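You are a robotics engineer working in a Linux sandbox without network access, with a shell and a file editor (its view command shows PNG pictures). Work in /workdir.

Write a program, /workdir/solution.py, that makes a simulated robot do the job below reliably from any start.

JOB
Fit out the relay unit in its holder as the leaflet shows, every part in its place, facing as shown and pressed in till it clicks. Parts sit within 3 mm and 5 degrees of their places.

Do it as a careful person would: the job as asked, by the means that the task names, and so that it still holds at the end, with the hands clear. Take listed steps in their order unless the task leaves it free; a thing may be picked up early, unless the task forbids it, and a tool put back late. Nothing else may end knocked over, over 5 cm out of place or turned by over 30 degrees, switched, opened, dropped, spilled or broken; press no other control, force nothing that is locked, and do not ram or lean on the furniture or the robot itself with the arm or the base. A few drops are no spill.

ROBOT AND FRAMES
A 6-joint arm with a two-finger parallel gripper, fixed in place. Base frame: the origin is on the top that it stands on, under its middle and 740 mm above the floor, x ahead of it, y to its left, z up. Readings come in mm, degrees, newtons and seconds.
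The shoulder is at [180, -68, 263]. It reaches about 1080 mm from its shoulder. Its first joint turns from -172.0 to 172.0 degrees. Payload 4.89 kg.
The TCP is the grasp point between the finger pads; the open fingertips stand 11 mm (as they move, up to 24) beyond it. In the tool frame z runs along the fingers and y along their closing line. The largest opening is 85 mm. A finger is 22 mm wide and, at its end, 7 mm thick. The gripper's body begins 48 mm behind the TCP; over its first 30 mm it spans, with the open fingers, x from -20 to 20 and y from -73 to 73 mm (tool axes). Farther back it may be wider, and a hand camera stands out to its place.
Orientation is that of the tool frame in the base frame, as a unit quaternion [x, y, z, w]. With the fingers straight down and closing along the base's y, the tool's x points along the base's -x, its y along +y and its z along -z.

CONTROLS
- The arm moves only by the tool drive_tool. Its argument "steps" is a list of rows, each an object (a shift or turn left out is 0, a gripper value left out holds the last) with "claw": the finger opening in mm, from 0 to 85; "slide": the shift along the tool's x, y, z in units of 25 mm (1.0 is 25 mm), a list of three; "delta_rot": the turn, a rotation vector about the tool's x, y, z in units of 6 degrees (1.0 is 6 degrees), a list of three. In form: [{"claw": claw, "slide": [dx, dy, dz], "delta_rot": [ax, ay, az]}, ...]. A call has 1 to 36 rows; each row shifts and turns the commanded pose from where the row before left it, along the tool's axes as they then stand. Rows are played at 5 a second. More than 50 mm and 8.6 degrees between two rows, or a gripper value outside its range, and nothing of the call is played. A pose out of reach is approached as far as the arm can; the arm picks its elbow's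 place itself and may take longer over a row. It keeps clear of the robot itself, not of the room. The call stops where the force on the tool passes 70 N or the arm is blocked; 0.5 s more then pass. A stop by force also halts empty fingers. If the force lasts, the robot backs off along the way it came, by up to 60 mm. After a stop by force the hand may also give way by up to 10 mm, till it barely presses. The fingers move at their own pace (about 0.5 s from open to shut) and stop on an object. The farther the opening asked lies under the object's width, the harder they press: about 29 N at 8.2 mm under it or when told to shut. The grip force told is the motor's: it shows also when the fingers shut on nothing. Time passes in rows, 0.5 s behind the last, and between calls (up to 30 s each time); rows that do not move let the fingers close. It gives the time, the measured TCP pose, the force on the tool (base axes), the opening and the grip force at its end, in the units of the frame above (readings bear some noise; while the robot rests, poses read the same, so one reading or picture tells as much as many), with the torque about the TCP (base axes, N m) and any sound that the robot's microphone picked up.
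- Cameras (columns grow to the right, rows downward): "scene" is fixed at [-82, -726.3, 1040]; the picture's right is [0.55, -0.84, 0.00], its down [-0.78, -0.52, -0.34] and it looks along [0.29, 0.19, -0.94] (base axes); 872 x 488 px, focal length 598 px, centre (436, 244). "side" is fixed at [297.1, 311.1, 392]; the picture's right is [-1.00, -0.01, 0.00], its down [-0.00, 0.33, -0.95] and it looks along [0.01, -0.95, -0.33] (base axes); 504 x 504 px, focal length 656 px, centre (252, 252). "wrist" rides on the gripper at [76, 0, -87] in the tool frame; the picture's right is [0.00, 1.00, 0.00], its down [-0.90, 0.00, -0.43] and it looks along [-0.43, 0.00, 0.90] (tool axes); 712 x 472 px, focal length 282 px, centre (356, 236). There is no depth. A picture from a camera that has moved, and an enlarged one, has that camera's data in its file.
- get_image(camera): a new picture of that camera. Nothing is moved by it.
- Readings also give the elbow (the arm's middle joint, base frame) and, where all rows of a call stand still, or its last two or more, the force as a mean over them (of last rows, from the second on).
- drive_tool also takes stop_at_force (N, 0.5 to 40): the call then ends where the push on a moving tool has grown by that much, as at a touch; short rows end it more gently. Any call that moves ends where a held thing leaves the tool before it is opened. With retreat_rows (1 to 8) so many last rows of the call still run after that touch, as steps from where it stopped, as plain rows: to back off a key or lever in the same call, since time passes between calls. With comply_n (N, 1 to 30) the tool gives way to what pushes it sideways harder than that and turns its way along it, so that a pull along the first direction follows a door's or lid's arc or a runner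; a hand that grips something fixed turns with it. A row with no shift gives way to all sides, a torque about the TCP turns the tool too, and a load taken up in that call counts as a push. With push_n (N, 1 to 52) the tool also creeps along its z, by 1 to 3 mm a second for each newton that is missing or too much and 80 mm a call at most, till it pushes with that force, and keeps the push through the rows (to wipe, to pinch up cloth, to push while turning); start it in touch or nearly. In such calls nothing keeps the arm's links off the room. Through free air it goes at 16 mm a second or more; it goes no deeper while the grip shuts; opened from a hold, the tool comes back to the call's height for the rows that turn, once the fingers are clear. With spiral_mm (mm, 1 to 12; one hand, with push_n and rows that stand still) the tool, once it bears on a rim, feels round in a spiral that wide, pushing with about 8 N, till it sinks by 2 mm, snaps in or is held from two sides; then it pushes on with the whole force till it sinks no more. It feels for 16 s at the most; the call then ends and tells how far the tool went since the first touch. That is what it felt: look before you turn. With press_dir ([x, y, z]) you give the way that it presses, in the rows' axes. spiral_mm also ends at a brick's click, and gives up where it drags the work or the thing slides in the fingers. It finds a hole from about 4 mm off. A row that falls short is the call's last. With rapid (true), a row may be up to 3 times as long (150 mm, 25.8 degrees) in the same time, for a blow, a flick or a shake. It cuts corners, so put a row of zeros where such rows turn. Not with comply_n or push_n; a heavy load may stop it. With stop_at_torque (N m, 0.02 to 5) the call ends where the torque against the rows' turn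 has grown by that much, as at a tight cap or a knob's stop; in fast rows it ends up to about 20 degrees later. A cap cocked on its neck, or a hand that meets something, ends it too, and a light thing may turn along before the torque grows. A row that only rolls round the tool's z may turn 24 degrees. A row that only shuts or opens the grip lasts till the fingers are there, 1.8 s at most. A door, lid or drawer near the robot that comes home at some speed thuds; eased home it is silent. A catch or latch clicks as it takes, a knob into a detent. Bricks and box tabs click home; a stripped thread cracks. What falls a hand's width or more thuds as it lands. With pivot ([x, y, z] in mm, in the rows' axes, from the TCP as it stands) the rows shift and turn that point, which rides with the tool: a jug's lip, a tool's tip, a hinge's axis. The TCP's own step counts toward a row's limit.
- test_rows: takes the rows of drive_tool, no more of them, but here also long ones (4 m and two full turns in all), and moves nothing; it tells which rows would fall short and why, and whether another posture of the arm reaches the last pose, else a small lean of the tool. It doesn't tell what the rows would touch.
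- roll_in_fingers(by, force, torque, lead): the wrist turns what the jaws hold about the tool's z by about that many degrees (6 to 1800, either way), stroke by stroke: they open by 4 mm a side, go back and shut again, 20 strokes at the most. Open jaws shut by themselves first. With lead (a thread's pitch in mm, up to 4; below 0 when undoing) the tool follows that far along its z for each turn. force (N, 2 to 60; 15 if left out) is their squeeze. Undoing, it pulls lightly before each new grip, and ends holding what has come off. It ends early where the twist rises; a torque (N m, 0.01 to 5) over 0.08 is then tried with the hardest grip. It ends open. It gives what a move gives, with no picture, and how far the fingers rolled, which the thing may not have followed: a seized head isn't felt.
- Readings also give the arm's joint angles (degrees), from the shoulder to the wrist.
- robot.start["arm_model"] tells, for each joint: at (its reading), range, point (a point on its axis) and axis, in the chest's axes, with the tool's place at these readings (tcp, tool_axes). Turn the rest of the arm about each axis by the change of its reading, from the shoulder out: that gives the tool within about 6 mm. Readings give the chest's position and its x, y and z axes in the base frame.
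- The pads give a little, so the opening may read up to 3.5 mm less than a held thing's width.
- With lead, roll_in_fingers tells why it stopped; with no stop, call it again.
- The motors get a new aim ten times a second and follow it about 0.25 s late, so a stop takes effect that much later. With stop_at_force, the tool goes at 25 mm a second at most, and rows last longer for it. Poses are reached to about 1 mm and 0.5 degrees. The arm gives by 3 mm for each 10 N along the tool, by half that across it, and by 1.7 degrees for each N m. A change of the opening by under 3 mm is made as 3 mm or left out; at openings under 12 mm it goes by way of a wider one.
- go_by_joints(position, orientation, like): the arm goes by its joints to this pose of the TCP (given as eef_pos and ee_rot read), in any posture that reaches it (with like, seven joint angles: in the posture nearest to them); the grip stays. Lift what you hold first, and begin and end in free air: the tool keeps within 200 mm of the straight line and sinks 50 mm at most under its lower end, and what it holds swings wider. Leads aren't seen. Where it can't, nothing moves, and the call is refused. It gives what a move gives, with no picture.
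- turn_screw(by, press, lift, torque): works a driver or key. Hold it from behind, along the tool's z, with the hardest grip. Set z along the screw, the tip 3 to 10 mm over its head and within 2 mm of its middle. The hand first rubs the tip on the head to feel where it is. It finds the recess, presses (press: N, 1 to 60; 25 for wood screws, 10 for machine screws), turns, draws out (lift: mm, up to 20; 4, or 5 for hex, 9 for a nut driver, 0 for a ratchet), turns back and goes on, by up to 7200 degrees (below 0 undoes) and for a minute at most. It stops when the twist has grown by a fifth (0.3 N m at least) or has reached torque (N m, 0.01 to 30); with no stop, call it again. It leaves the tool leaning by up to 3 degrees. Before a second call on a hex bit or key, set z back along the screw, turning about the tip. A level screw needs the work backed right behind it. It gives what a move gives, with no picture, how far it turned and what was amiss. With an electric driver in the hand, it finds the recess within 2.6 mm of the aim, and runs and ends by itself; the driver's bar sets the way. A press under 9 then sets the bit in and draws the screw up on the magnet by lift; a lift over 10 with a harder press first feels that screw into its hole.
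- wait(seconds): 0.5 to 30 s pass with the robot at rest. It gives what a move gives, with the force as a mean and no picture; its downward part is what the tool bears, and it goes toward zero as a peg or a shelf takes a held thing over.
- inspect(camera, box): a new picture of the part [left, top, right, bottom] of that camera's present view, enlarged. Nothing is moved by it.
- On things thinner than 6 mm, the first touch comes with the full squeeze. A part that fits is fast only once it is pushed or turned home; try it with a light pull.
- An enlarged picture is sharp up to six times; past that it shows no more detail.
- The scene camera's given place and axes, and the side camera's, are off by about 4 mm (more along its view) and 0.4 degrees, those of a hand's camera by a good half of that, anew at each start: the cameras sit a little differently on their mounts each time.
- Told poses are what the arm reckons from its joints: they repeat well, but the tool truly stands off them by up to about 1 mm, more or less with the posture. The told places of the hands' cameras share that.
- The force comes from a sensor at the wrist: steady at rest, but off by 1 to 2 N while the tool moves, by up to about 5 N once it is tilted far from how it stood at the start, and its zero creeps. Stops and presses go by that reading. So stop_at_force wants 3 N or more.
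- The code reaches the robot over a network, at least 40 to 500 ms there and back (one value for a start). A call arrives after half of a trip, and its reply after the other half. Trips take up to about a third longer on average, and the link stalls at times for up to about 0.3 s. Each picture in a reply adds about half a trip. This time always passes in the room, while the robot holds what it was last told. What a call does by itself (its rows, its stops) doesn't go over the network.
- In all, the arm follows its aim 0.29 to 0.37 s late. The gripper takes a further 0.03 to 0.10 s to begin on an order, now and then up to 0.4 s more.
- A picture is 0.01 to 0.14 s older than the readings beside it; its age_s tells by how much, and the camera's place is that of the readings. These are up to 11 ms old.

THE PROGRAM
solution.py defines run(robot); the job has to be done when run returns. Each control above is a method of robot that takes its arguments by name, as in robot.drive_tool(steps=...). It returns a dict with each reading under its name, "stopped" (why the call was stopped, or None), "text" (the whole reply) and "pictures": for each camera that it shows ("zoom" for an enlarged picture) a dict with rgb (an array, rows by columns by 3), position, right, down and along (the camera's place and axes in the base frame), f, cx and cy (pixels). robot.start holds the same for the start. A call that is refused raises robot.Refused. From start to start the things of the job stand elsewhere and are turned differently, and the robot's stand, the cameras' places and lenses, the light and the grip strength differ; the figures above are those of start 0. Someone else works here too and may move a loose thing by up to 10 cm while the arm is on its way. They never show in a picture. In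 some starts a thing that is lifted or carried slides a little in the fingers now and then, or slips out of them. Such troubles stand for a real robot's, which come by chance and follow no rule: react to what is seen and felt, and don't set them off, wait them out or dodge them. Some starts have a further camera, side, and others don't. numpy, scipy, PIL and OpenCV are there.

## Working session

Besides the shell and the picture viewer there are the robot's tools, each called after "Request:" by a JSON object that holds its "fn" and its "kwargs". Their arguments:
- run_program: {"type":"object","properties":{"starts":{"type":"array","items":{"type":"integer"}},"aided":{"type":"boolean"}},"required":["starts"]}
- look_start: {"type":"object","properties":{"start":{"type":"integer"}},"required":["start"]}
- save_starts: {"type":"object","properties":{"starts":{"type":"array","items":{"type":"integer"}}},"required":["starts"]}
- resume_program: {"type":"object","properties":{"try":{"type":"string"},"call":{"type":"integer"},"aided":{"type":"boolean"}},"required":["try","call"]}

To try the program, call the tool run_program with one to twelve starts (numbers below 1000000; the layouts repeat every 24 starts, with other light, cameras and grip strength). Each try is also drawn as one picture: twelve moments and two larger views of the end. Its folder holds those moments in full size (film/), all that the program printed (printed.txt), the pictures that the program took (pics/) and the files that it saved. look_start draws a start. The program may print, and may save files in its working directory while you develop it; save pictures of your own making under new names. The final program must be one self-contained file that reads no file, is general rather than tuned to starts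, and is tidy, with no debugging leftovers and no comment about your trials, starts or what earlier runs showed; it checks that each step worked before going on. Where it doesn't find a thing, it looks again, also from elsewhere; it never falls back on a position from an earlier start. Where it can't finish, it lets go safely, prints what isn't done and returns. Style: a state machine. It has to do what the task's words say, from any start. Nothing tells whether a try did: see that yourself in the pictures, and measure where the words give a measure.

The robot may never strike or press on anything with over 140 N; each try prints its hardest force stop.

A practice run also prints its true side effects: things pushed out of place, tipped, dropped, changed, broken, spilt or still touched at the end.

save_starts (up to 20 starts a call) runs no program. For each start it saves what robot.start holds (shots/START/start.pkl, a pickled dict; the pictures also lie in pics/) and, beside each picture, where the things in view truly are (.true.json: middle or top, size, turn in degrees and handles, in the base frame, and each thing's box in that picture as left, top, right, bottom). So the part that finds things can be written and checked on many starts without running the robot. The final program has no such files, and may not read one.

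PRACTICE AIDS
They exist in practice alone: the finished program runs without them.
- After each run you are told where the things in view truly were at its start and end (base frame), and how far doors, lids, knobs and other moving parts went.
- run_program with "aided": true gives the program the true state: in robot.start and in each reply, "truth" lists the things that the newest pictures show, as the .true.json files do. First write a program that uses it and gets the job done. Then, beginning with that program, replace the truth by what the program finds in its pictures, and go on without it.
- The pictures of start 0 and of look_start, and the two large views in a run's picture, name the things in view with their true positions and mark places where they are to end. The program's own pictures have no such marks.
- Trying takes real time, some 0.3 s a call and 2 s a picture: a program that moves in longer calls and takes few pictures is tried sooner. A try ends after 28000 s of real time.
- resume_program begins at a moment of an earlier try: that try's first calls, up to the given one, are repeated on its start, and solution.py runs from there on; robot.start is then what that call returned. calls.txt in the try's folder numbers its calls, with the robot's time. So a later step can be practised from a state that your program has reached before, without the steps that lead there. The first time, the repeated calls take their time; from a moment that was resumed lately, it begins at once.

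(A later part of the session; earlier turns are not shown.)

```bash
cd /workdir && ls && wc -l main.py src/*.py dev_hooks.py && cat main.py
```

```text
__pycache__
ba.pkl
ba.py
ba2.py
base_explore.py
board.pkl
build.sh
cal.pkl
dev_hooks.py
dots.pkl
fitboard.py
fitdims.py
fitparts.py
fitparts2.py
inhand.py
lg.py
lib.py
m0.npy
main.py
mont.py
parts0.pkl
parts1.pkl
pics
runs
shots
show.py
solution.py
src
start0
t1.py
t10.py
t11.py
t12.py
t13.py
t14.py
t15.py
t16.py
t17.py
t2.py
t3.py
t4.py
t5.py
t6.py
t7.py
t8.py
t9.py
v
x_job.py
x_survey.py
  379 main.py
  250 src/a_geometry.py
  161 src/b_things.py
  352 src/c_vision.py
  188 src/d_arm.py
  132 src/e_plan.py
   57 dev_hooks.py
 1519 total


# --------------------------------------------------------------------------------------
# The job
# --------------------------------------------------------------------------------------

SEEN = 0.55
PUSHES = (15, 25, 35, 45)
TRIES_A_STEP = 6
KINDS = sorted(dict.fromkeys(step.kind for step in STEPS), key=lambda kind: -kind.shape.radius)


class State(Enum):
    FIND_UNIT = auto()
    MEASURE = auto()
    SURVEY = auto()
    CHOOSE = auto()
    SEARCH = auto()
    APPROACH = auto()
    GRASP = auto()
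    CARRY = auto()
    ALIGN = auto()
    PRESS = auto()
    RELEASE = auto()
    TAMP = auto()
    RECOVER = auto()
    LEAVE = auto()
    END = auto()


def surround(place, shape, margin):
    """Points round the shape, for framing a picture."""
    corners = carry(place, shape.corners)
    return np.concatenate([corners + margin * np.array([x, y, 0]) for x, y in rectangle(2, 2)])


class Job:
    """The state machine. Each state is the method of that name, and returns the next state."""

    def __init__(self, robot):
        self.robot, self.arm = robot, Arm(robot)
        self.bench, self.steps, self.tries = None, list(STEPS), 0
        self.part = self.hold = self.in_hand = self.gripped = None
        self.last_seen, self.ruled_out, self.clicks = None, [], 0

    def run(self):
        state = State.FIND_UNIT
        while state is not State.END:
            _say('>>', state.name, self.steps[0].name if self.steps else '')  # dev
            try:
                state = getattr(self, state.name.lower())()
            except (Trouble, self.robot.Refused) as trouble:
                print(f"{self.step.name}, {state.name.lower()}: {trouble}")
                self.tries += 1
                state = State.RECOVER if self.tries < TRIES_A_STEP else State.LEAVE

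    @property
    def step(self):
        return self.steps[0]

    @property
    def seat(self):
        return self.bench.board @ self.step.seat

    # ---- Moving and looking ----

    def raised(self, tool, level=CLEAR_HEIGHT):
        """The tool pose, lifted till the hand and its load are above the level."""
        bottom = lowest(tool, hand_shape(round(self.arm.opening)))
        if self.in_hand is not None:
            bottom = min(bottom, lowest(tool @ self.in_hand, self.part.kind.shape))
        return shifted(tool, UP * max(0.0, level - bottom))

    def route(self, target):
        return self.raised(self.arm.place), self.raised(target), target

    def passable(self, *stations):
        poses = self.arm.way(stations)
        return all(map(self.bench.spares_leaflet, poses[1:])) and self.arm.can_go(poses)

    def go(self, *stations, **options):
        if not self.arm.move(*stations, **options):
            raise Trouble(self.arm.reply["stopped"] or "the arm fell short")

    def look(self, points=None):
        view = self.arm.look(points, self.bench.bodies(but=self.part))
        _tag(step=self.step.name, opening=self.arm.opening, mount=self.arm.mount, cast=self.arm.cast, in_hand=self.in_hand, board=self.bench.board, place=self.part and self.part.place)  # dev
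        return view

    def go_to_see(self, target, distance, side=0):
        for tool in self.bench.vantages(target, distance, side)[:8]:
            if self.passable(*self.route(tool)):
                return self.go(*self.route(tool))
        raise Trouble("no way to a viewpoint")

    # ---- Finding things ----

    def find_unit(self):
        """Finds the board from afar, then the trays and the leaflet from above it."""
        arm = self.arm
        table = pose(arm.links.shoulder * (1, 1, 0))
        views = View(self.robot.get_image(camera="scene")["pictures"]["scene"]), arm.look()
        guesses = [guess for view in views for guess in Sweep([view], table, (950, 950), 6, 140).best(BOARD_AFAR, np.eye(4), 6)
                   if all(apart(guess[1], wrong)[0] > 60 for wrong in self.ruled_out)]
        _, board = max(guesses, key=lambda guess: guess[0])
        above = viewpoint(carry(board, (0, 50, 0)), heading(board[:3, 1]), 15 - 10 * (self.tries % 3), 450)
        swing = arm.links.swing(above[:3, 3]) - arm.links.swing(arm.place[:3, 3])
        high = shifted(arm.place, UP * max(0.0, 320 - arm.place[2, 3]))
        for share in (0, 0.2, 0.35, 0.5, 0.75):
            if arm.can_go(arm.way((arm.links.swung(high, share * swing), above))):
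                self.go(arm.links.swung(high, share * swing), above, opening=12)
                break
        view = arm.look()
        _tag(tag='over')  # dev
        score, nearer = Sweep([view], board, (80, 80), 3, 140).best(BOARD_AFAR, np.eye(4), 1)[0]
        if score < 0.5:
            self.ruled_out.append(board)
            raise Trouble("the relay unit isn't there")
        board = nearer
        trays = Sweep([view], board, (450, 250), 6, 170).best(TRAY_AFAR, np.eye(4), 2, (-90, 90))
        if trays[1][0] < 0.5:
            raise Trouble("a tray doesn't show")
        _say('board', score, 'trays', trays[0][0], trays[1][0])  # dev
        trays = [tray for _, tray in trays]
        arm.cast = colour_cast(view, trays)
        view.cast = arm.cast
        view.blockers += [(board, BOARD_BODY)] + [(tray, TRAY_AFAR) for tray in trays]
        behind = Sweep([view], board @ pose((0, 190, 0)), (200, 90), 4, 220)
        _say('leaflet', [(round(m, 2), _short(inverse(board) @ p)) for m, p in behind.best(LEAFLET_FOOT, np.eye(4), 2, (-30, 30))])  # dev
        self.bench = Bench(arm.links, board, trays, behind.best(LEAFLET_FOOT, np.eye(4), 1, (-30, 30))[0][1])
        self.ruled_out = []
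        return State.MEASURE

    def measure(self):
        """Looks at the board from several sides, for its exact place and the camera's."""
        bench, views = self.bench, []
        for along, side, pitch, distance in ((0, 0, 25, 260), (-50, 0, -5, 160), (50, -90, -12, 170),
                                             (-40, -90, 20, 170), (0, -140, 15, 200)):
            tool = viewpoint(carry(bench.board, (along, 0, 25)), heading(bench.board[:3, 1]) + side, pitch, distance)
            if self.passable(*self.route(tool)):
                self.go(*self.route(tool))
                views.append(self.look(surround(bench.board, BOARD, 6)))
        if len(views) < 3:
            raise Trouble("too few views of the board")
        board, mount = calibrate(views, bench.board)
        _say('board', _short(board), 'mount', _short(mount), 'cast', self.arm.cast, len(views), support(views, BOARD, board))  # dev
        if support(views, BOARD, board) < 0.5:
            raise Trouble("the sockets don't show clearly")
        bench.board, self.arm.mount = board, mount
        return State.SURVEY

    def survey(self):
        """Notes the parts that stand in the trays, the farther tray first."""
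        bench = self.bench
        for tray in sorted(bench.trays, key=lambda tray: -np.linalg.norm(tray[:2, 3])):
            self.go_to_see(tray[:3, 3] + 25 * bench.board[:3, 1], 290)
            view = self.look(carry(tray, TRAY.corners * (1, 1, 3)))
            sweep = Sweep([view], tray, (105, 130), 2, 75)
            for kind in KINDS:
                for score, place in self.sightings(sweep, kind, [kind.upright], SEEN + 0.05):
                    if bench.missing(kind) and self.is_free(kind, place):
                        bench.parts.append(Part(kind, place))
                        bench.racks += [place] if kind.rack else []
                        _say('found', kind.name, round(score, 2), _short(place))  # dev
        self.tries = 0
        return State.CHOOSE

    def is_free(self, kind, place):
        return all(gap((place, kind.shape), body) > -2.5 for body in self.bench.bodies(but=self.part))

    def sightings(self, sweep, kind, rests, least):
        """The (merit, place) at which the sweep's pictures show a part of this kind, the best first."""
        found = []
        for rest in rests:
            for score, rough in sweep.best(kind.shape, shifted(rest, TRAY_FLOOR * UP), 3):
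                floor = self.bench.floor(carry(rough, kind.shape.middle))
                rough = shifted(rough, (floor[2, 3] - TRAY_FLOOR) * UP)
                if score > 0.4 and self.is_free(kind, rough):
                    score, place = pinpoint(sweep.views, kind.shape, rough, 9, spins=(0, 180))
                    found.append((score, kind.turned_like(place, floor)))
        return sorted((option for option in found if option[0] > least), key=lambda option: -option[0])

    def search(self):
        """Looks for a part of the kind that is due: where it was last, then farther off."""
        bench, kind = self.bench, self.step.kind
        self.part = None
        spots = [tray[:3, 3] for tray in bench.trays] + [bench.board[:3, 3]]
        if self.last_seen is not None:
            spots = [self.last_seen * (1, 1, 0)] + sorted(spots, key=lambda spot: np.linalg.norm(spot - self.last_seen))
        for spot in spots:
            self.go_to_see(spot, 290, (0, -70, 70)[self.tries % 3])
            area = pose(spot, bench.board[:3, :3])
            view = self.look(carry(area, np.c_[rectangle(260, 260), np.zeros(4)]))
            _tag(tag='search')  # dev
            sweep = Sweep([view], area, (150, 150), 2, 80)
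            found = self.sightings(sweep, kind, [np.eye(4)] + kind.fallen + [kind.upright] * bool(kind.rack), 0.4)
            _say('search', [(round(m, 2), _short(p)) for m, p in found[:4]])  # dev
            for _, place in found[:2]:
                self.go_to_see(carry(place, kind.shape.middle), 150 + kind.shape.radius, -45)
                close = self.look(surround(place, kind.shape, 15))
                _tag(tag='close')  # dev
                score, place = pinpoint([close], kind.shape, place, 10, spins=(0, 180))
                _say('close', round(score, 2), _short(place))  # dev
                if score > SEEN:
                    bench.parts.append(Part(kind, kind.turned_like(place, bench.floor(place[:3, 3]))))
                    return State.CHOOSE
        self.tries += 3
        raise Trouble(f"no {kind.name} is to be seen")

    def lose_part(self, near, why):
        self.bench.parts.remove(self.part)
        self.part, self.in_hand, self.last_seen = None, None, near
        raise Trouble(why)

    # ---- Fitting a part ----

    def choose(self):
        """Picks the part for the step that is due, and a grasp for it."""
        bench, kind = self.bench, self.step.kind
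        if not bench.loose(kind):
            return State.SEARCH
        for self.part in sorted(bench.loose(kind), key=lambda part: apart(part.place, bench.board)[0]):
            for self.hold in islice(bench.grasps(self.part, self.seat), 10):
                start, end = self.part.place @ self.hold.tool, self.seat @ self.hold.tool
                if self.passable(*self.route(start), self.raised(start, 90), self.raised(end, 90), end):
                    _say('grasp', kind.name, _short(self.part.place), 'pitch', round(pitch_of(start)), round(pitch_of(end)), 'yaw', round(heading(start[:3, 1]) - 90), 'w', self.hold.width, 'z', _short(self.hold.tool)[:3])  # dev
                    return State.APPROACH
        self.tries += 6
        raise Trouble(f"no way to grasp the {kind.name}")

    def approach(self):
        """Hovers over the part and makes sure of its place."""
        part, kind = self.part, self.part.kind
        hover = self.raised(part.place @ self.hold.tool)
        self.go(*self.route(hover), opening=self.hold.opening(PICK_PLAY))
        view = self.look(surround(*part.body, 16))
        score, place = pinpoint([view], kind.shape, part.place, 10, spins=(0, 180))
        place = kind.turned_like(place, part.place)
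        _say('hover', round(score, 2), _short(inverse(part.place) @ place))  # dev
        if score < SEEN:
            self.lose_part(part.middle, f"the {kind.name} isn't where it was")
        distance, angle = apart(part.place, place)
        part.place = place
        return State.GRASP if distance < 4 and angle < 6 else State.CHOOSE

    def grasp(self):
        """Lowers the fingers round the part, checks that it is between them, and shuts them."""
        arm, part, shape = self.arm, self.part, self.part.kind.shape
        tool = part.place @ self.hold.tool
        self.go(self.raised(tool), shifted(tool, 25 * UP))
        self.go(tool, step=8, stop_at_force=8)
        view = self.look(surround(*part.body, 6))
        place = fit([view], shape, part.place, (1, 1, 0.2, 0.2, 0.2, 2), (1.0, 0.7, 0.5))
        _say('at', round(merit([view], shape, place), 2), _short(inverse(part.place) @ place), 'tool off', _short(inverse(place @ self.hold.tool) @ arm.place))  # dev
        if merit([view], shape, place) < 0.4:
            raise Trouble(f"the {part.kind.name} isn't between the fingers")
        part.place = place
        in_hand = inverse(arm.place) @ place
        arm.grip(0)
        if not -3.6 < arm.opening - self.hold.width < 1.5:
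            arm.grip(self.hold.opening(PICK_PLAY))
            raise Trouble(f"the grip on the {part.kind.name} is amiss")
        self.in_hand, self.gripped, self.clicks = in_hand, in_hand, arm.clicks
        return State.CARRY

    def check_grip(self):
        if self.arm.opening < self.hold.width - 3.6:
            _say('LOST', self.arm.reply['text'])  # dev
            self.lose_part(self.arm.place[:3, 3], f"the {self.part.kind.name} slipped from the fingers")

    def carry(self):
        self.go(*self.route(self.raised(self.seat @ inverse(self.in_hand))), step=30)
        self.check_grip()
        return State.ALIGN

    def sight_part_and_socket(self):
        """Measures the part in the fingers and the board under it, in one picture."""
        arm, bench, shape = self.arm, self.bench, self.part.kind.shape
        socket = carry(self.seat, np.c_[rectangle(80, 70), np.full(4, 5)])
        view = self.look(np.r_[surround(arm.place @ self.in_hand, shape, 8), socket])
        share, place = find_in_hand(view, shape, arm.place, self.gripped)
        _say('held', round(share, 2), (carry(inverse(arm.place) @ place, shape.middle) - carry(self.gripped, shape.middle)).round(1), turn_of(inverse(arm.place) @ place @ inverse(self.gripped)).round(1))  # dev
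        if share < 0.5:  # dev
            print(self.step.name, 'poorly seen in hand')  # dev
        self.in_hand = inverse(arm.place) @ place
        view.blockers.append((place, shape))
        board = fit([view], BOARD, bench.board, (0.7, 0.7, 0.3, 0.05, 0.05, 0.2), (1.2, 0.8, 0.5), self.seat)
        _say('board', round(support([view], BOARD, board), 2), _short(inverse(self.seat) @ board @ self.step.seat))  # dev
        bench.board = board

    def align(self):
        """Brings the part's foot just over its socket."""
        self.sight_part_and_socket()
        tool = self.seat @ inverse(self.in_hand)
        self.go(self.raised(tool), self.raised(tool, self.step.mouth + 8), step=15)
        self.check_grip()
        self.sight_part_and_socket()
        self.arm.settle(self.raised(self.seat @ inverse(self.in_hand), self.step.mouth + 4))
        return State.PRESS

    def push(self, force, **options):
        self.arm.drive([STILL] * 5, push_n=force, press_dir=(-self.arm.place[2, :3]).tolist(), **options)

    def press(self):
        """Feels for the socket, then pushes harder by stages till the part clicks."""
        arm = self.arm
        tool = self.seat @ inverse(self.in_hand)
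        arm.move(shifted(tool, -UP), step=1.2, stop_at_force=4)
        _say('touch', _short(inverse(self.seat) @ arm.place @ self.in_hand))  # dev
        for force in PUSHES:
            if arm.clicks > self.clicks:
                break
            self.check_grip()
            self.push(force)
            _say('push', force, _short(inverse(self.seat) @ arm.place @ self.in_hand))  # dev
            if force > 20 and arm.place[2, 3] - tool[2, 3] > 4.5 and arm.clicks == self.clicks:
                self.push(force, spiral_mm=4)
                print(self.step.name, 'spiral', _short(inverse(self.seat) @ arm.place @ self.in_hand))  # dev
                if arm.place[2, 3] - tool[2, 3] > 4.5 and arm.clicks == self.clicks:
                    raise Trouble(f"the {self.part.kind.name} didn't enter its socket")
        return State.RELEASE

    def release(self):
        """Lets go, rises, and looks at how the part sits."""
        arm, part = self.arm, self.part
        self.push(2)
        arm.grip(self.hold.opening(RELEASE_PLAY))
        part.place, self.in_hand = self.seat, None
        arm.move(self.raised(arm.place, CLEAR_HEIGHT + 5))
        view = self.look(surround(*part.body, 10))
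        place = fit([view], part.kind.shape, self.seat, (0.4, 0.4, 3, 1, 1, 1), (2, 1.5, 1.0, 0.7, 0.5))
        _say('seated', round(support([view], part.kind.shape, place), 2), _short(inverse(self.seat) @ place))  # dev
        return self.step_done() if arm.clicks > self.clicks else State.TAMP

    def tamp(self):
        """Presses on the part's top with the shut fingers."""
        arm, kind = self.arm, self.part.kind
        top = carry(self.seat, np.r_[kind.body[:2].mean(axis=1), kind.body[2, 1]])
        tool = pose(top + fingertip(0) * UP, tool_axes(heading(self.seat[:3, 1])))
        self.go(*self.route(self.raised(tool, CLEAR_HEIGHT + 5)), opening=0)
        arm.move(tool, step=3, stop_at_force=4)
        for force in PUSHES:
            if arm.clicks == self.clicks:
                self.push(force)
                _say('tamp', force, arm.place[2, 3] - tool[2, 3])  # dev
        arm.move(self.raised(arm.place, CLEAR_HEIGHT + 5))
        if arm.clicks == self.clicks:
            print(self.step.name, 'NO CLICK')  # dev
        return self.step_done()

    def step_done(self):
        self.part.home, self.part = True, None
        self.steps.pop(0)
        self.tries, self.last_seen = 0, None
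        return State.CHOOSE if self.steps else State.LEAVE

    # ---- When something has gone wrong, and the end ----

    def recover(self):
        """Goes on from what the hand now holds."""
        if self.bench is None or not self.bench.parts:
            return State.FIND_UNIT
        if self.in_hand is not None:
            self.arm.drive([STILL] * 3)
            if self.arm.clicks > self.clicks:
                return State.RELEASE
            self.check_grip()
            return State.CARRY
        return State.CHOOSE

    def leave(self):
        self.arm.move(self.raised(self.arm.place, 150))
        if self.steps:
            print("Not done:", ", ".join(f"{step.kind.name} at {step.name}" for step in self.steps))
        return State.END


def run(robot):
    Job(robot).run()
```

```bash
cd /workdir && cat src/a_geometry.py src/b_things.py
```

```text
from enum import Enum, auto
from functools import lru_cache
from itertools import islice, product

import cv2
import numpy as np
from scipy.spatial import ConvexHull
from scipy.spatial.transform import Rotation


# --------------------------------------------------------------------------------------
# Poses (4 x 4 matrices; mm and degrees)
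# --------------------------------------------------------------------------------------

UP = np.array([0.0, 0.0, 1.0])


def turn(vector):
    return Rotation.from_rotvec(np.asarray(vector, float), degrees=True).as_matrix()


def turn_of(matrix):
    return Rotation.from_matrix(matrix[:3, :3]).as_rotvec(degrees=True)


def pose(place=(0, 0, 0), axes=None):
    result = np.eye(4)
    result[:3, 3] = place
    if axes is not None:
        result[:3, :3] = axes
    return result


def flat_pose(x, y, z, yaw):
    return pose((x, y, z), turn((0, 0, yaw)))


def inverse(frame):
    return pose(-frame[:3, :3].T @ frame[:3, 3], frame[:3, :3].T)


def carry(frame, points):
    return np.asarray(points, float) @ frame[:3, :3].T + frame[:3, 3]


def shifted(frame, by):
    return pose(frame[:3, 3] + by, frame[:3, :3])


def unit(vectors):
    vectors = np.asarray(vectors, float)
    return vectors / np.maximum(np.linalg.norm(vectors, axis=-1, keepdims=True), 1e-9)


def heading(vector):
    return np.degrees(np.arctan2(vector[1], vector[0]))


def wrapped(angle):
    return (angle + 180.0) % 360.0 - 180.0


def apart(a, b):
    """Distance and angle between two poses."""
    return np.linalg.norm(a[:3, 3] - b[:3, 3]), np.linalg.norm(turn_of(inverse(a) @ b))


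# --------------------------------------------------------------------------------------
# Shapes: unions of convex solids, with the edges and faces that a camera sees of them
# --------------------------------------------------------------------------------------

def rectangle(width, depth, x=0.0, y=0.0):
    return np.array([(-1, -1), (1, -1), (1, 1), (-1, 1)]) * (width / 2, depth / 2) + (x, y)


def keyed(width, depth, cut, x=0.0, y=0.0):
    """A rectangle with its two rear corners cut off."""
    w, d = width / 2, depth / 2
    outline = [(-w, -d), (w, -d), (w, d - cut), (w - cut, d), (cut - w, d), (-w, d - cut)]
    return np.array(outline) + (x, y)


def circle(diameter, x=0.0, y=0.0, corners=24):
    angles = np.arange(corners) * 2 * np.pi / corners
    return np.c_[np.cos(angles), np.sin(angles)] * diameter / 2 + (x, y)


class Solid:
    """An upright convex prism; fillet is the radius of its edges. A faint one seldom shows."""

    def __init__(self, outline, bottom, top, paint, fillet=0.0, top_outline=None, faint=False):
        n = len(outline)
        upper = outline if top_outline is None else top_outline
        self.paint, self.fillet, self.faint = paint, fillet, faint
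        self.corners = np.r_[np.c_[outline, np.full(n, bottom)], np.c_[upper, np.full(n, top)]]
        self.faces = [list(range(n))[::-1], list(range(n, 2 * n))]
        self.faces += [[i, (i + 1) % n, n + (i + 1) % n, n + i] for i in range(n)]
        rings = [self.corners[face] for face in self.faces]
        self.normals = unit([np.cross(r[1] - r[0], r[2] - r[1]) for r in rings])
        self.offsets = np.array([normal @ r[0] for normal, r in zip(self.normals, rings)])
        self.edges = []
        for i in range(n):
            j = (i + 1) % n
            self.edges += [(i, j, 0, 2 + i), (n + i, n + j, 1, 2 + i), (j, n + j, 2 + i, 2 + j)]

    def depth(self, points):
        """How far the points lie inside (below zero: at least that far outside)."""
        return -(points @ self.normals.T - self.offsets).max(axis=-1)

    def hides(self, eye, points, margin):
        """Which points lie behind this solid, grown by margin, as seen from eye."""
        if self.paint == "tinted":
            return np.zeros(len(points), bool)
        start = self.normals @ eye - self.offsets - margin
        rate = (points - eye) @ self.normals.T
        rate = np.where(np.abs(rate) < 1e-9, 1e-9, rate)
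        along = -start / rate
        enter = np.where(rate < 0, along, 0.0).max(axis=1)
        leave = np.where(rate > 0, along, 1.0).min(axis=1)
        return enter < np.minimum(leave, 1.0)


class Mark:
    """A flat patch on a face: a label, a hole, a screw head."""

    def __init__(self, corners, normal, paint, faint=False):
        self.corners, self.normal = np.array(corners, float), np.array(normal, float)
        self.paint, self.faint = paint, faint


def top_mark(outline, z, paint, faint=False):
    return Mark(np.c_[outline, np.full(len(outline), z)], UP, paint, faint)


def front_mark(outline, y, paint):
    return Mark(np.c_[outline[:, 0], np.full(len(outline), y), outline[:, 1]], (0, -1, 0), paint)


def spots_on(corners, spacing):
    """Points spread evenly over a flat convex polygon, clear of its rim."""
    middle = corners.mean(axis=0)
    along = unit(corners[1] - corners[0])
    normal = unit(np.cross(along, corners[2] - corners[1]))
    axes = np.array([along, np.cross(normal, along)])
    flat = (corners - middle) @ axes.T
    ticks = []
    for low, high in zip(flat.min(axis=0), flat.max(axis=0)):
        count = max(1, round((high - low) / spacing))
        ticks.append(low + (high - low) * (np.arange(count) + 0.5) / count)
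    grid = np.stack(np.meshgrid(*ticks), axis=-1).reshape(-1, 2)
    inside = [cv2.pointPolygonTest(flat.astype(np.float32), tuple(spot), True) > 0.5 for spot in grid]
    return middle + grid[inside] @ axes


class Shape:
    """Solids and marks, sampled along their edges and over their faces."""

    def __init__(self, solids, marks=(), spacing=1.0, faces=True):
        self.solids, self.marks = list(solids), list(marks)
        self.corners = np.concatenate([solid.corners for solid in self.solids])
        self.cores = np.array([solid.corners.mean(axis=0) for solid in self.solids])
        self.middle = (self.corners.min(axis=0) + self.corners.max(axis=0)) / 2
        self.radius = np.linalg.norm(self.corners - self.middle, axis=1).max()
        self.sample_edges(spacing)
        if faces:
            self.sample_faces(3 * spacing)

    def sample_edges(self, spacing):
        lines = []
        for number, solid in enumerate(self.solids):
            for i, j, a, b in solid.edges:
                lines.append((solid.corners[i], solid.corners[j], solid.normals[a], solid.normals[b],
                              (solid.fillet, number, solid.faint)))
        for mark in self.marks:
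            for a, b in zip(mark.corners, np.roll(mark.corners, -1, axis=0)):
                lines.append((a, b, mark.normal, mark.normal, (0.0, -1, mark.faint)))
        rows = []
        for a, b, left, right, traits in lines:
            length = np.linalg.norm(b - a)
            count, rim = max(1, int(length / spacing)), min(0.5, (traits[0] + 0.3) / length)
            for t in rim + (1 - 2 * rim) * (np.arange(count) + 0.5) / count:
                rows.append(np.r_[a + (b - a) * t, (b - a) / length, left, right, traits])
        rows = np.array(rows)
        self.points, self.runs, self.left, self.right = (rows[:, k:k + 3] for k in (0, 3, 6, 9))
        self.fillets, self.owners, self.faint = rows[:, 12], rows[:, 13].astype(int), rows[:, 14] > 0
        self.bend = np.sum(self.left * self.right, axis=1)

    def sample_faces(self, spacing):
        rows = []
        for mark in self.marks:
            rows += [(spot, mark.normal, -1, mark.paint) for spot in spots_on(mark.corners, spacing)
                     if not mark.faint]
        marked = np.array([row[0] for row in rows]).reshape(-1, 3)
        for number, solid in enumerate(self.solids):
            for face, normal in zip(solid.faces, solid.normals):
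                rows += [(spot, normal, number, solid.paint) for spot in spots_on(solid.corners[face], spacing)
                         if not solid.faint and np.all(np.linalg.norm(marked - spot, axis=1) > spacing)]
        self.spots, self.facing, self.spot_owners, self.paints = (np.array(column) for column in zip(*rows))

    def hidden(self, eye, points, owners):
        result = np.zeros(len(points), bool)
        for number, solid in enumerate(self.solids):
            result |= solid.hides(eye, points, -0.04) & (owners != number)
        return result

    def seen_edges(self, eye):
        """Index, place and 'is on the outline' of the edge samples that show from eye."""
        sight = unit(eye - self.points)
        left, right = np.sum(sight * self.left, axis=1), np.sum(sight * self.right, axis=1)
        outline = (left > 0) != (right > 0)
        crease = (np.minimum(left, right) > 0.12) & (self.bend < 0.9)
        mark = (self.owners < 0) & (left > 0.25)
        middle = unit(self.left + self.right)
        grazing = unit(np.cross(sight, self.runs))
        grazing *= np.sign(np.sum(grazing * middle, axis=1))[:, None]
        core = self.points - self.fillets[:, None] * (self.left + self.right) / (1 + self.bend)[:, None]
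        points = core + self.fillets[:, None] * np.where(outline[:, None], grazing, middle)
        index = np.flatnonzero(outline | crease | mark)
        index = index[~self.hidden(eye, self.points[index], self.owners[index])]
        return index, points[index], outline[index]

    def seen_spots(self, eye):
        """Index of the face samples that show from eye."""
        index = np.flatnonzero(np.sum(unit(eye - self.spots) * self.facing, axis=1) > 0.3)
        return index[~self.hidden(eye, self.spots[index], self.spot_owners[index])]


def resting_poses(shape):
    """The poses in which the shape rests on a level floor, its middle over the origin."""
    hull, found = ConvexHull(shape.corners), []
    for *down, offset in hull.equations:
        height = -(shape.middle @ down + offset)
        touching = shape.corners[np.abs(shape.corners @ down + offset) < 0.3]
        axes = Rotation.align_vectors([-UP], [down])[0].as_matrix()
        foot = cv2.convexHull(((touching - shape.middle) @ axes.T)[:, :2].astype(np.float32))
        if cv2.pointPolygonTest(foot, (0, 0), True) > 0.5 and all(rest[2, :3] @ down > -0.99 for rest in found):
            found.append(pose(height * UP - axes @ shape.middle, axes))
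    return found


def gap(first, second, enough=10.0):
    """The room between two (place, shape), told up to 'enough'; below zero they overlap."""
    least = enough
    for (place, shape), (other_place, other) in ((first, second), (second, first)):
        points = carry(inverse(other_place) @ place, np.r_[shape.points, shape.cores])
        low, high = other.corners.min(axis=0) - enough, other.corners.max(axis=0) + enough
        points = points[np.all((points > low) & (points < high), axis=1)]
        if len(points):
            least = min(least, *(-solid.depth(points).max() for solid in other.solids))
    return least


# --------------------------------------------------------------------------------------
# The parts, the board and the order of the leaflet
# A part's frame stands under its foot; x runs along the board, y to the board's rear.
# --------------------------------------------------------------------------------------

TRAY_FLOOR = 4.0
BOARD_TOP = 19.5
SOCKET_FLOOR = 20.75
SOCKET_RIM = 27.0
RAIL_TOP = 31.0


class Kind:
    """A kind of part. body is the box (x, y, z ranges) that the jaws may take it by, period
    the turn about z after which its outline repeats, and rack the height of what it stands in."""

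    def __init__(self, name, shape, body, period=360, rack=0.0):
        self.name, self.shape, self.body = name, shape, np.array(body, float)
        self.period, self.rack = period, rack
        self.spins = [flat_pose(0, 0, 0, angle) for angle in range(0, 360, period)]
        self.upright, self.fallen = pose(rack * UP), []
        for rest in resting_poses(shape):
            ups = [(other @ spin)[2, :3] for other in [self.upright, *self.fallen] for spin in self.spins]
            if np.max(np.array(ups) @ rest[2, :3]) < 0.99:
                self.fallen.append(rest)

    def turned_like(self, place, other):
        """Of the places that look the same as this one, that which is turned most like the other."""
        return max((place @ spin for spin in self.spins), key=lambda same: np.sum(same[:3, :3] * other[:3, :3]))


def relay(paint):
    shape = Shape([Solid(keyed(12.7, 29, 4), 0, 6.2, "black"),
                   Solid(rectangle(12.6, 25, 0, -2), 6.2, 26.5, paint, 0.8),
                   Solid(rectangle(10.1, 5.7, 0, -11.1), 26.5, 27, "white")])
    return Kind(paint + " relay", shape, [(-6.3, 6.3), (-14.5, 10.5), (6.2, 26.5)])


def block(name, width, poles, paint):
    places = (np.arange(poles) - (poles - 1) / 2) * 7.6
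    holes = [front_mark(rectangle(4.6, 6.2, x, 13.7), -7.46, "black") for x in places]
    screws = [top_mark(circle(4.0, x, 1.3, 12), 23.9, "steel") for x in places]
    shape = Shape([Solid(keyed(width, 10.8, 3.9), 0, 6.5, paint),
                   Solid(rectangle(width - 0.2, 14.9), 6.5, 23.6, paint, 0.8)], holes + screws)
    return Kind(name, shape, [(0.1 - width / 2, width / 2 - 0.1), (-7.45, 7.45), (6.5, 23.6)])


def fuse(paint):
    blades = [Solid(rectangle(5.2, 0.8, x), 0, 6.5, "steel", faint=True) for x in (-4.6, 4.6)]
    shape = Shape([Solid(rectangle(19, 5.4), 6.5, 19, paint, 0.8)] + blades, spacing=0.5)
    return Kind(paint + " fuse", shape, [(-9.5, 9.5), (-2.7, 2.7), (6.5, 19)], 180, 3.0)


def processor():
    shape = Shape([Solid(keyed(36, 10, 4), 0, 6.9, "black"),
                   Solid(rectangle(43.8, 23.9), 6.9, 8.4, "blue", 0.2),
                   Solid(rectangle(30.9, 21, -4.4), 8.4, 17.1, "steel", 0.8),
                   Solid(rectangle(5.3, 7.9, 17.2), 8.4, 10.5, "black", 0.6)])
    return Kind("processor module", shape, [(-19.85, 11.05), (-10.5, 10.5), (8.4, 17.1)])


def buzzer():
    shape = Shape([Solid(circle(15.8, corners=12), 0, 6.5, "black"),
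                   Solid(circle(23), 6.5, 17.75, "cream"),
                   Solid(circle(23), 17.75, 18.75, "cream", top_outline=circle(21))],
                  [top_mark(circle(3.7, corners=12), 18.75, "black")])
    return Kind("buzzer", shape, [(-11.5, 11.5), (-11.5, 11.5), (6.5, 17.75)], 2)


def heat_sink():
    fins = [Solid(rectangle(1.5, 24.1, (i - 3.5) * 4.06), 8.3, 26.2, "grey", 0.3) for i in range(8)]
    shape = Shape([Solid(rectangle(26, 18), 0, 5, "grey"),
                   Solid(rectangle(29.8, 24.1), 5, 8.3, "grey", 0.3)] + fins)
    return Kind("heat sink", shape, [(-15, 15), (-12, 12), (5, 26.2)], 180)


def guard():
    inside = [top_mark(rectangle(128.5, 40.8), z, "tinted", faint=True) for z in (0, 30.6)]
    shape = Shape([Solid(rectangle(132.5, 44.8), 0, 32.6, "tinted", 0.3)], inside, spacing=2.0)
    return Kind("relay guard", shape, [(-66.25, 66.25), (-22.4, 22.4), (0, 32.6)], 180)


ORANGE_RELAY, BLUE_RELAY = relay("orange"), relay("blue")
TERMINAL, SUPPLY = block("terminal block", 31, 4, "green"), block("supply block", 17, 2, "grey")
YELLOW_FUSE, RED_FUSE = fuse("yellow"), fuse("red")
PROCESSOR, BUZZER, HEAT_SINK, GUARD = processor(), buzzer(), heat_sink(), guard()


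class Step:
    """One part of the leaflet: its kind, its seat in the board's frame, and its socket's height."""

    def __init__(self, name, kind, x, y, z=SOCKET_FLOOR, mouth=SOCKET_RIM):
        self.name, self.kind, self.seat, self.mouth = name, kind, pose((x, y, z)), mouth


STEPS = [Step("K1", ORANGE_RELAY, -80, 37), Step("K2", BLUE_RELAY, -48, 37),
         Step("K3", BLUE_RELAY, -16, 37), Step("K4", ORANGE_RELAY, 16, 37),
         Step("U1", PROCESSOR, -64, -10),
         Step("F1", YELLOW_FUSE, -2, -9), Step("F2", RED_FUSE, 34, -9),
         Step("B1", BUZZER, 82, -9), Step("U2", HEAT_SINK, 76, 37),
         Step("X1", TERMINAL, -75, -46), Step("X2", TERMINAL, -20, -46), Step("X3", SUPPLY, 60, -46),
         Step("rails", GUARD, -32, 37, BOARD_TOP, RAIL_TOP)]


def board_sockets():
    sockets = [(keyed(18.5, 34.7, 5.7, x, 37), SOCKET_RIM, "white") for x in (-80, -48, -16, 16)]
    sockets += [(keyed(41.7, 15.7, 5.7, -64, -10), SOCKET_RIM, "white"),
                (rectangle(31.8, 23.7, 76, 37), 25.5, "white"),
                (circle(22, 82, -9, 12), 26.55, "white"),
                (keyed(22.7, 16.7, 5.7, 60, -46), SOCKET_RIM, "white")]
    sockets += [(keyed(36.7, 16.7, 5.7, x, -46), SOCKET_RIM, "green") for x in (-75, -20)]
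    sockets += [(rectangle(20, 6.9, x, -9), SOCKET_RIM, "black") for x in (-2, 34)]
    solids = [Solid(outline, BOARD_TOP, top, paint) for outline, top, paint in sockets]
    for x in (-92.75, 28.75):
        solids += [Solid(rectangle(4.6, 39.2, x, 37), BOARD_TOP, 28, "black"),
                   Solid(rectangle(4.6, 39.2, x, 37), 28, RAIL_TOP, "black", top_outline=rectangle(2, 36, x, 37))]
    return solids


BOARD = Shape(board_sockets(), spacing=1.5)
HOLDER = Solid(rectangle(226, 140), 0, BOARD_TOP - 0.5, "steel")
BOARD_AFAR = Shape(board_sockets() + [Solid(rectangle(212, 121), 0, BOARD_TOP, "green"), HOLDER], spacing=3.0)
BOARD_BODY = Shape(board_sockets() + [HOLDER], spacing=3.0, faces=False)
TRAY_AFAR = Shape([Solid(rectangle(200, 250), 0, 12, "white")], spacing=6.0)
TRAY = Shape([Solid(rectangle(200, 250), 0, TRAY_FLOOR, "white")]
             + [Solid(rectangle(6, 250, x), 0, 12, "white") for x in (-97, 97)]
             + [Solid(rectangle(200, 6, 0, y), 0, 12, "white") for y in (-122, 122)], spacing=4.0, faces=False)
FUSE_RACK = Shape([Solid(rectangle(25, 13), -3, 6.3, "black")], spacing=2.0, faces=False)
LEAFLET_FOOT = Shape([Solid(rectangle(420, 14, 0, 7), 0, 3, "white")], spacing=2.0)
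LEAFLET = Shape([Solid(rectangle(470, 220, 0, 95), 0, 275, "white", top_outline=rectangle(470, 50, 0, 145))],
                spacing=10.0, faces=False)


# --------------------------------------------------------------------------------------
# The hand, in the tool frame
# --------------------------------------------------------------------------------------

CAMERA_ON_TOOL = pose((75.67, 0.06, -86.94), turn((0, -25.5, 0)) @ turn((0, 0, 90)))
WIDEST = 85


def fingertip(opening):
    """How far the fingertips stand beyond the TCP."""
    return np.sqrt(57.5 ** 2 - (opening / 2 - 5.6) ** 2) - 33.0


@lru_cache(maxsize=None)
def hand_shape(opening):
    tip, half = fingertip(opening), opening / 2
    solids = [Solid(rectangle(40, 146), -78, -54, "black"), Solid(circle(86, corners=8), -200, -72, "black"),
              Solid(rectangle(76, 50, 63), -112, -62, "black")]
    for side in (-1, 1):
        def section(width, inner, outer):
            return rectangle(width, outer - inner, 0, side * (inner + outer) / 2)
        solids += [Solid(section(22, half, half + 7.5), tip - 37.5, tip, "black"),
                   Solid(section(16, half + 7, half + 14), tip - 37.5, tip - 11, "black"),
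                   Solid(section(40, min(half, 16), 73), -54, tip - 37.5, "black",
                         top_outline=section(38, half + 2, half + 24))]
    return Shape(solids, spacing=3.0, faces=False)
```

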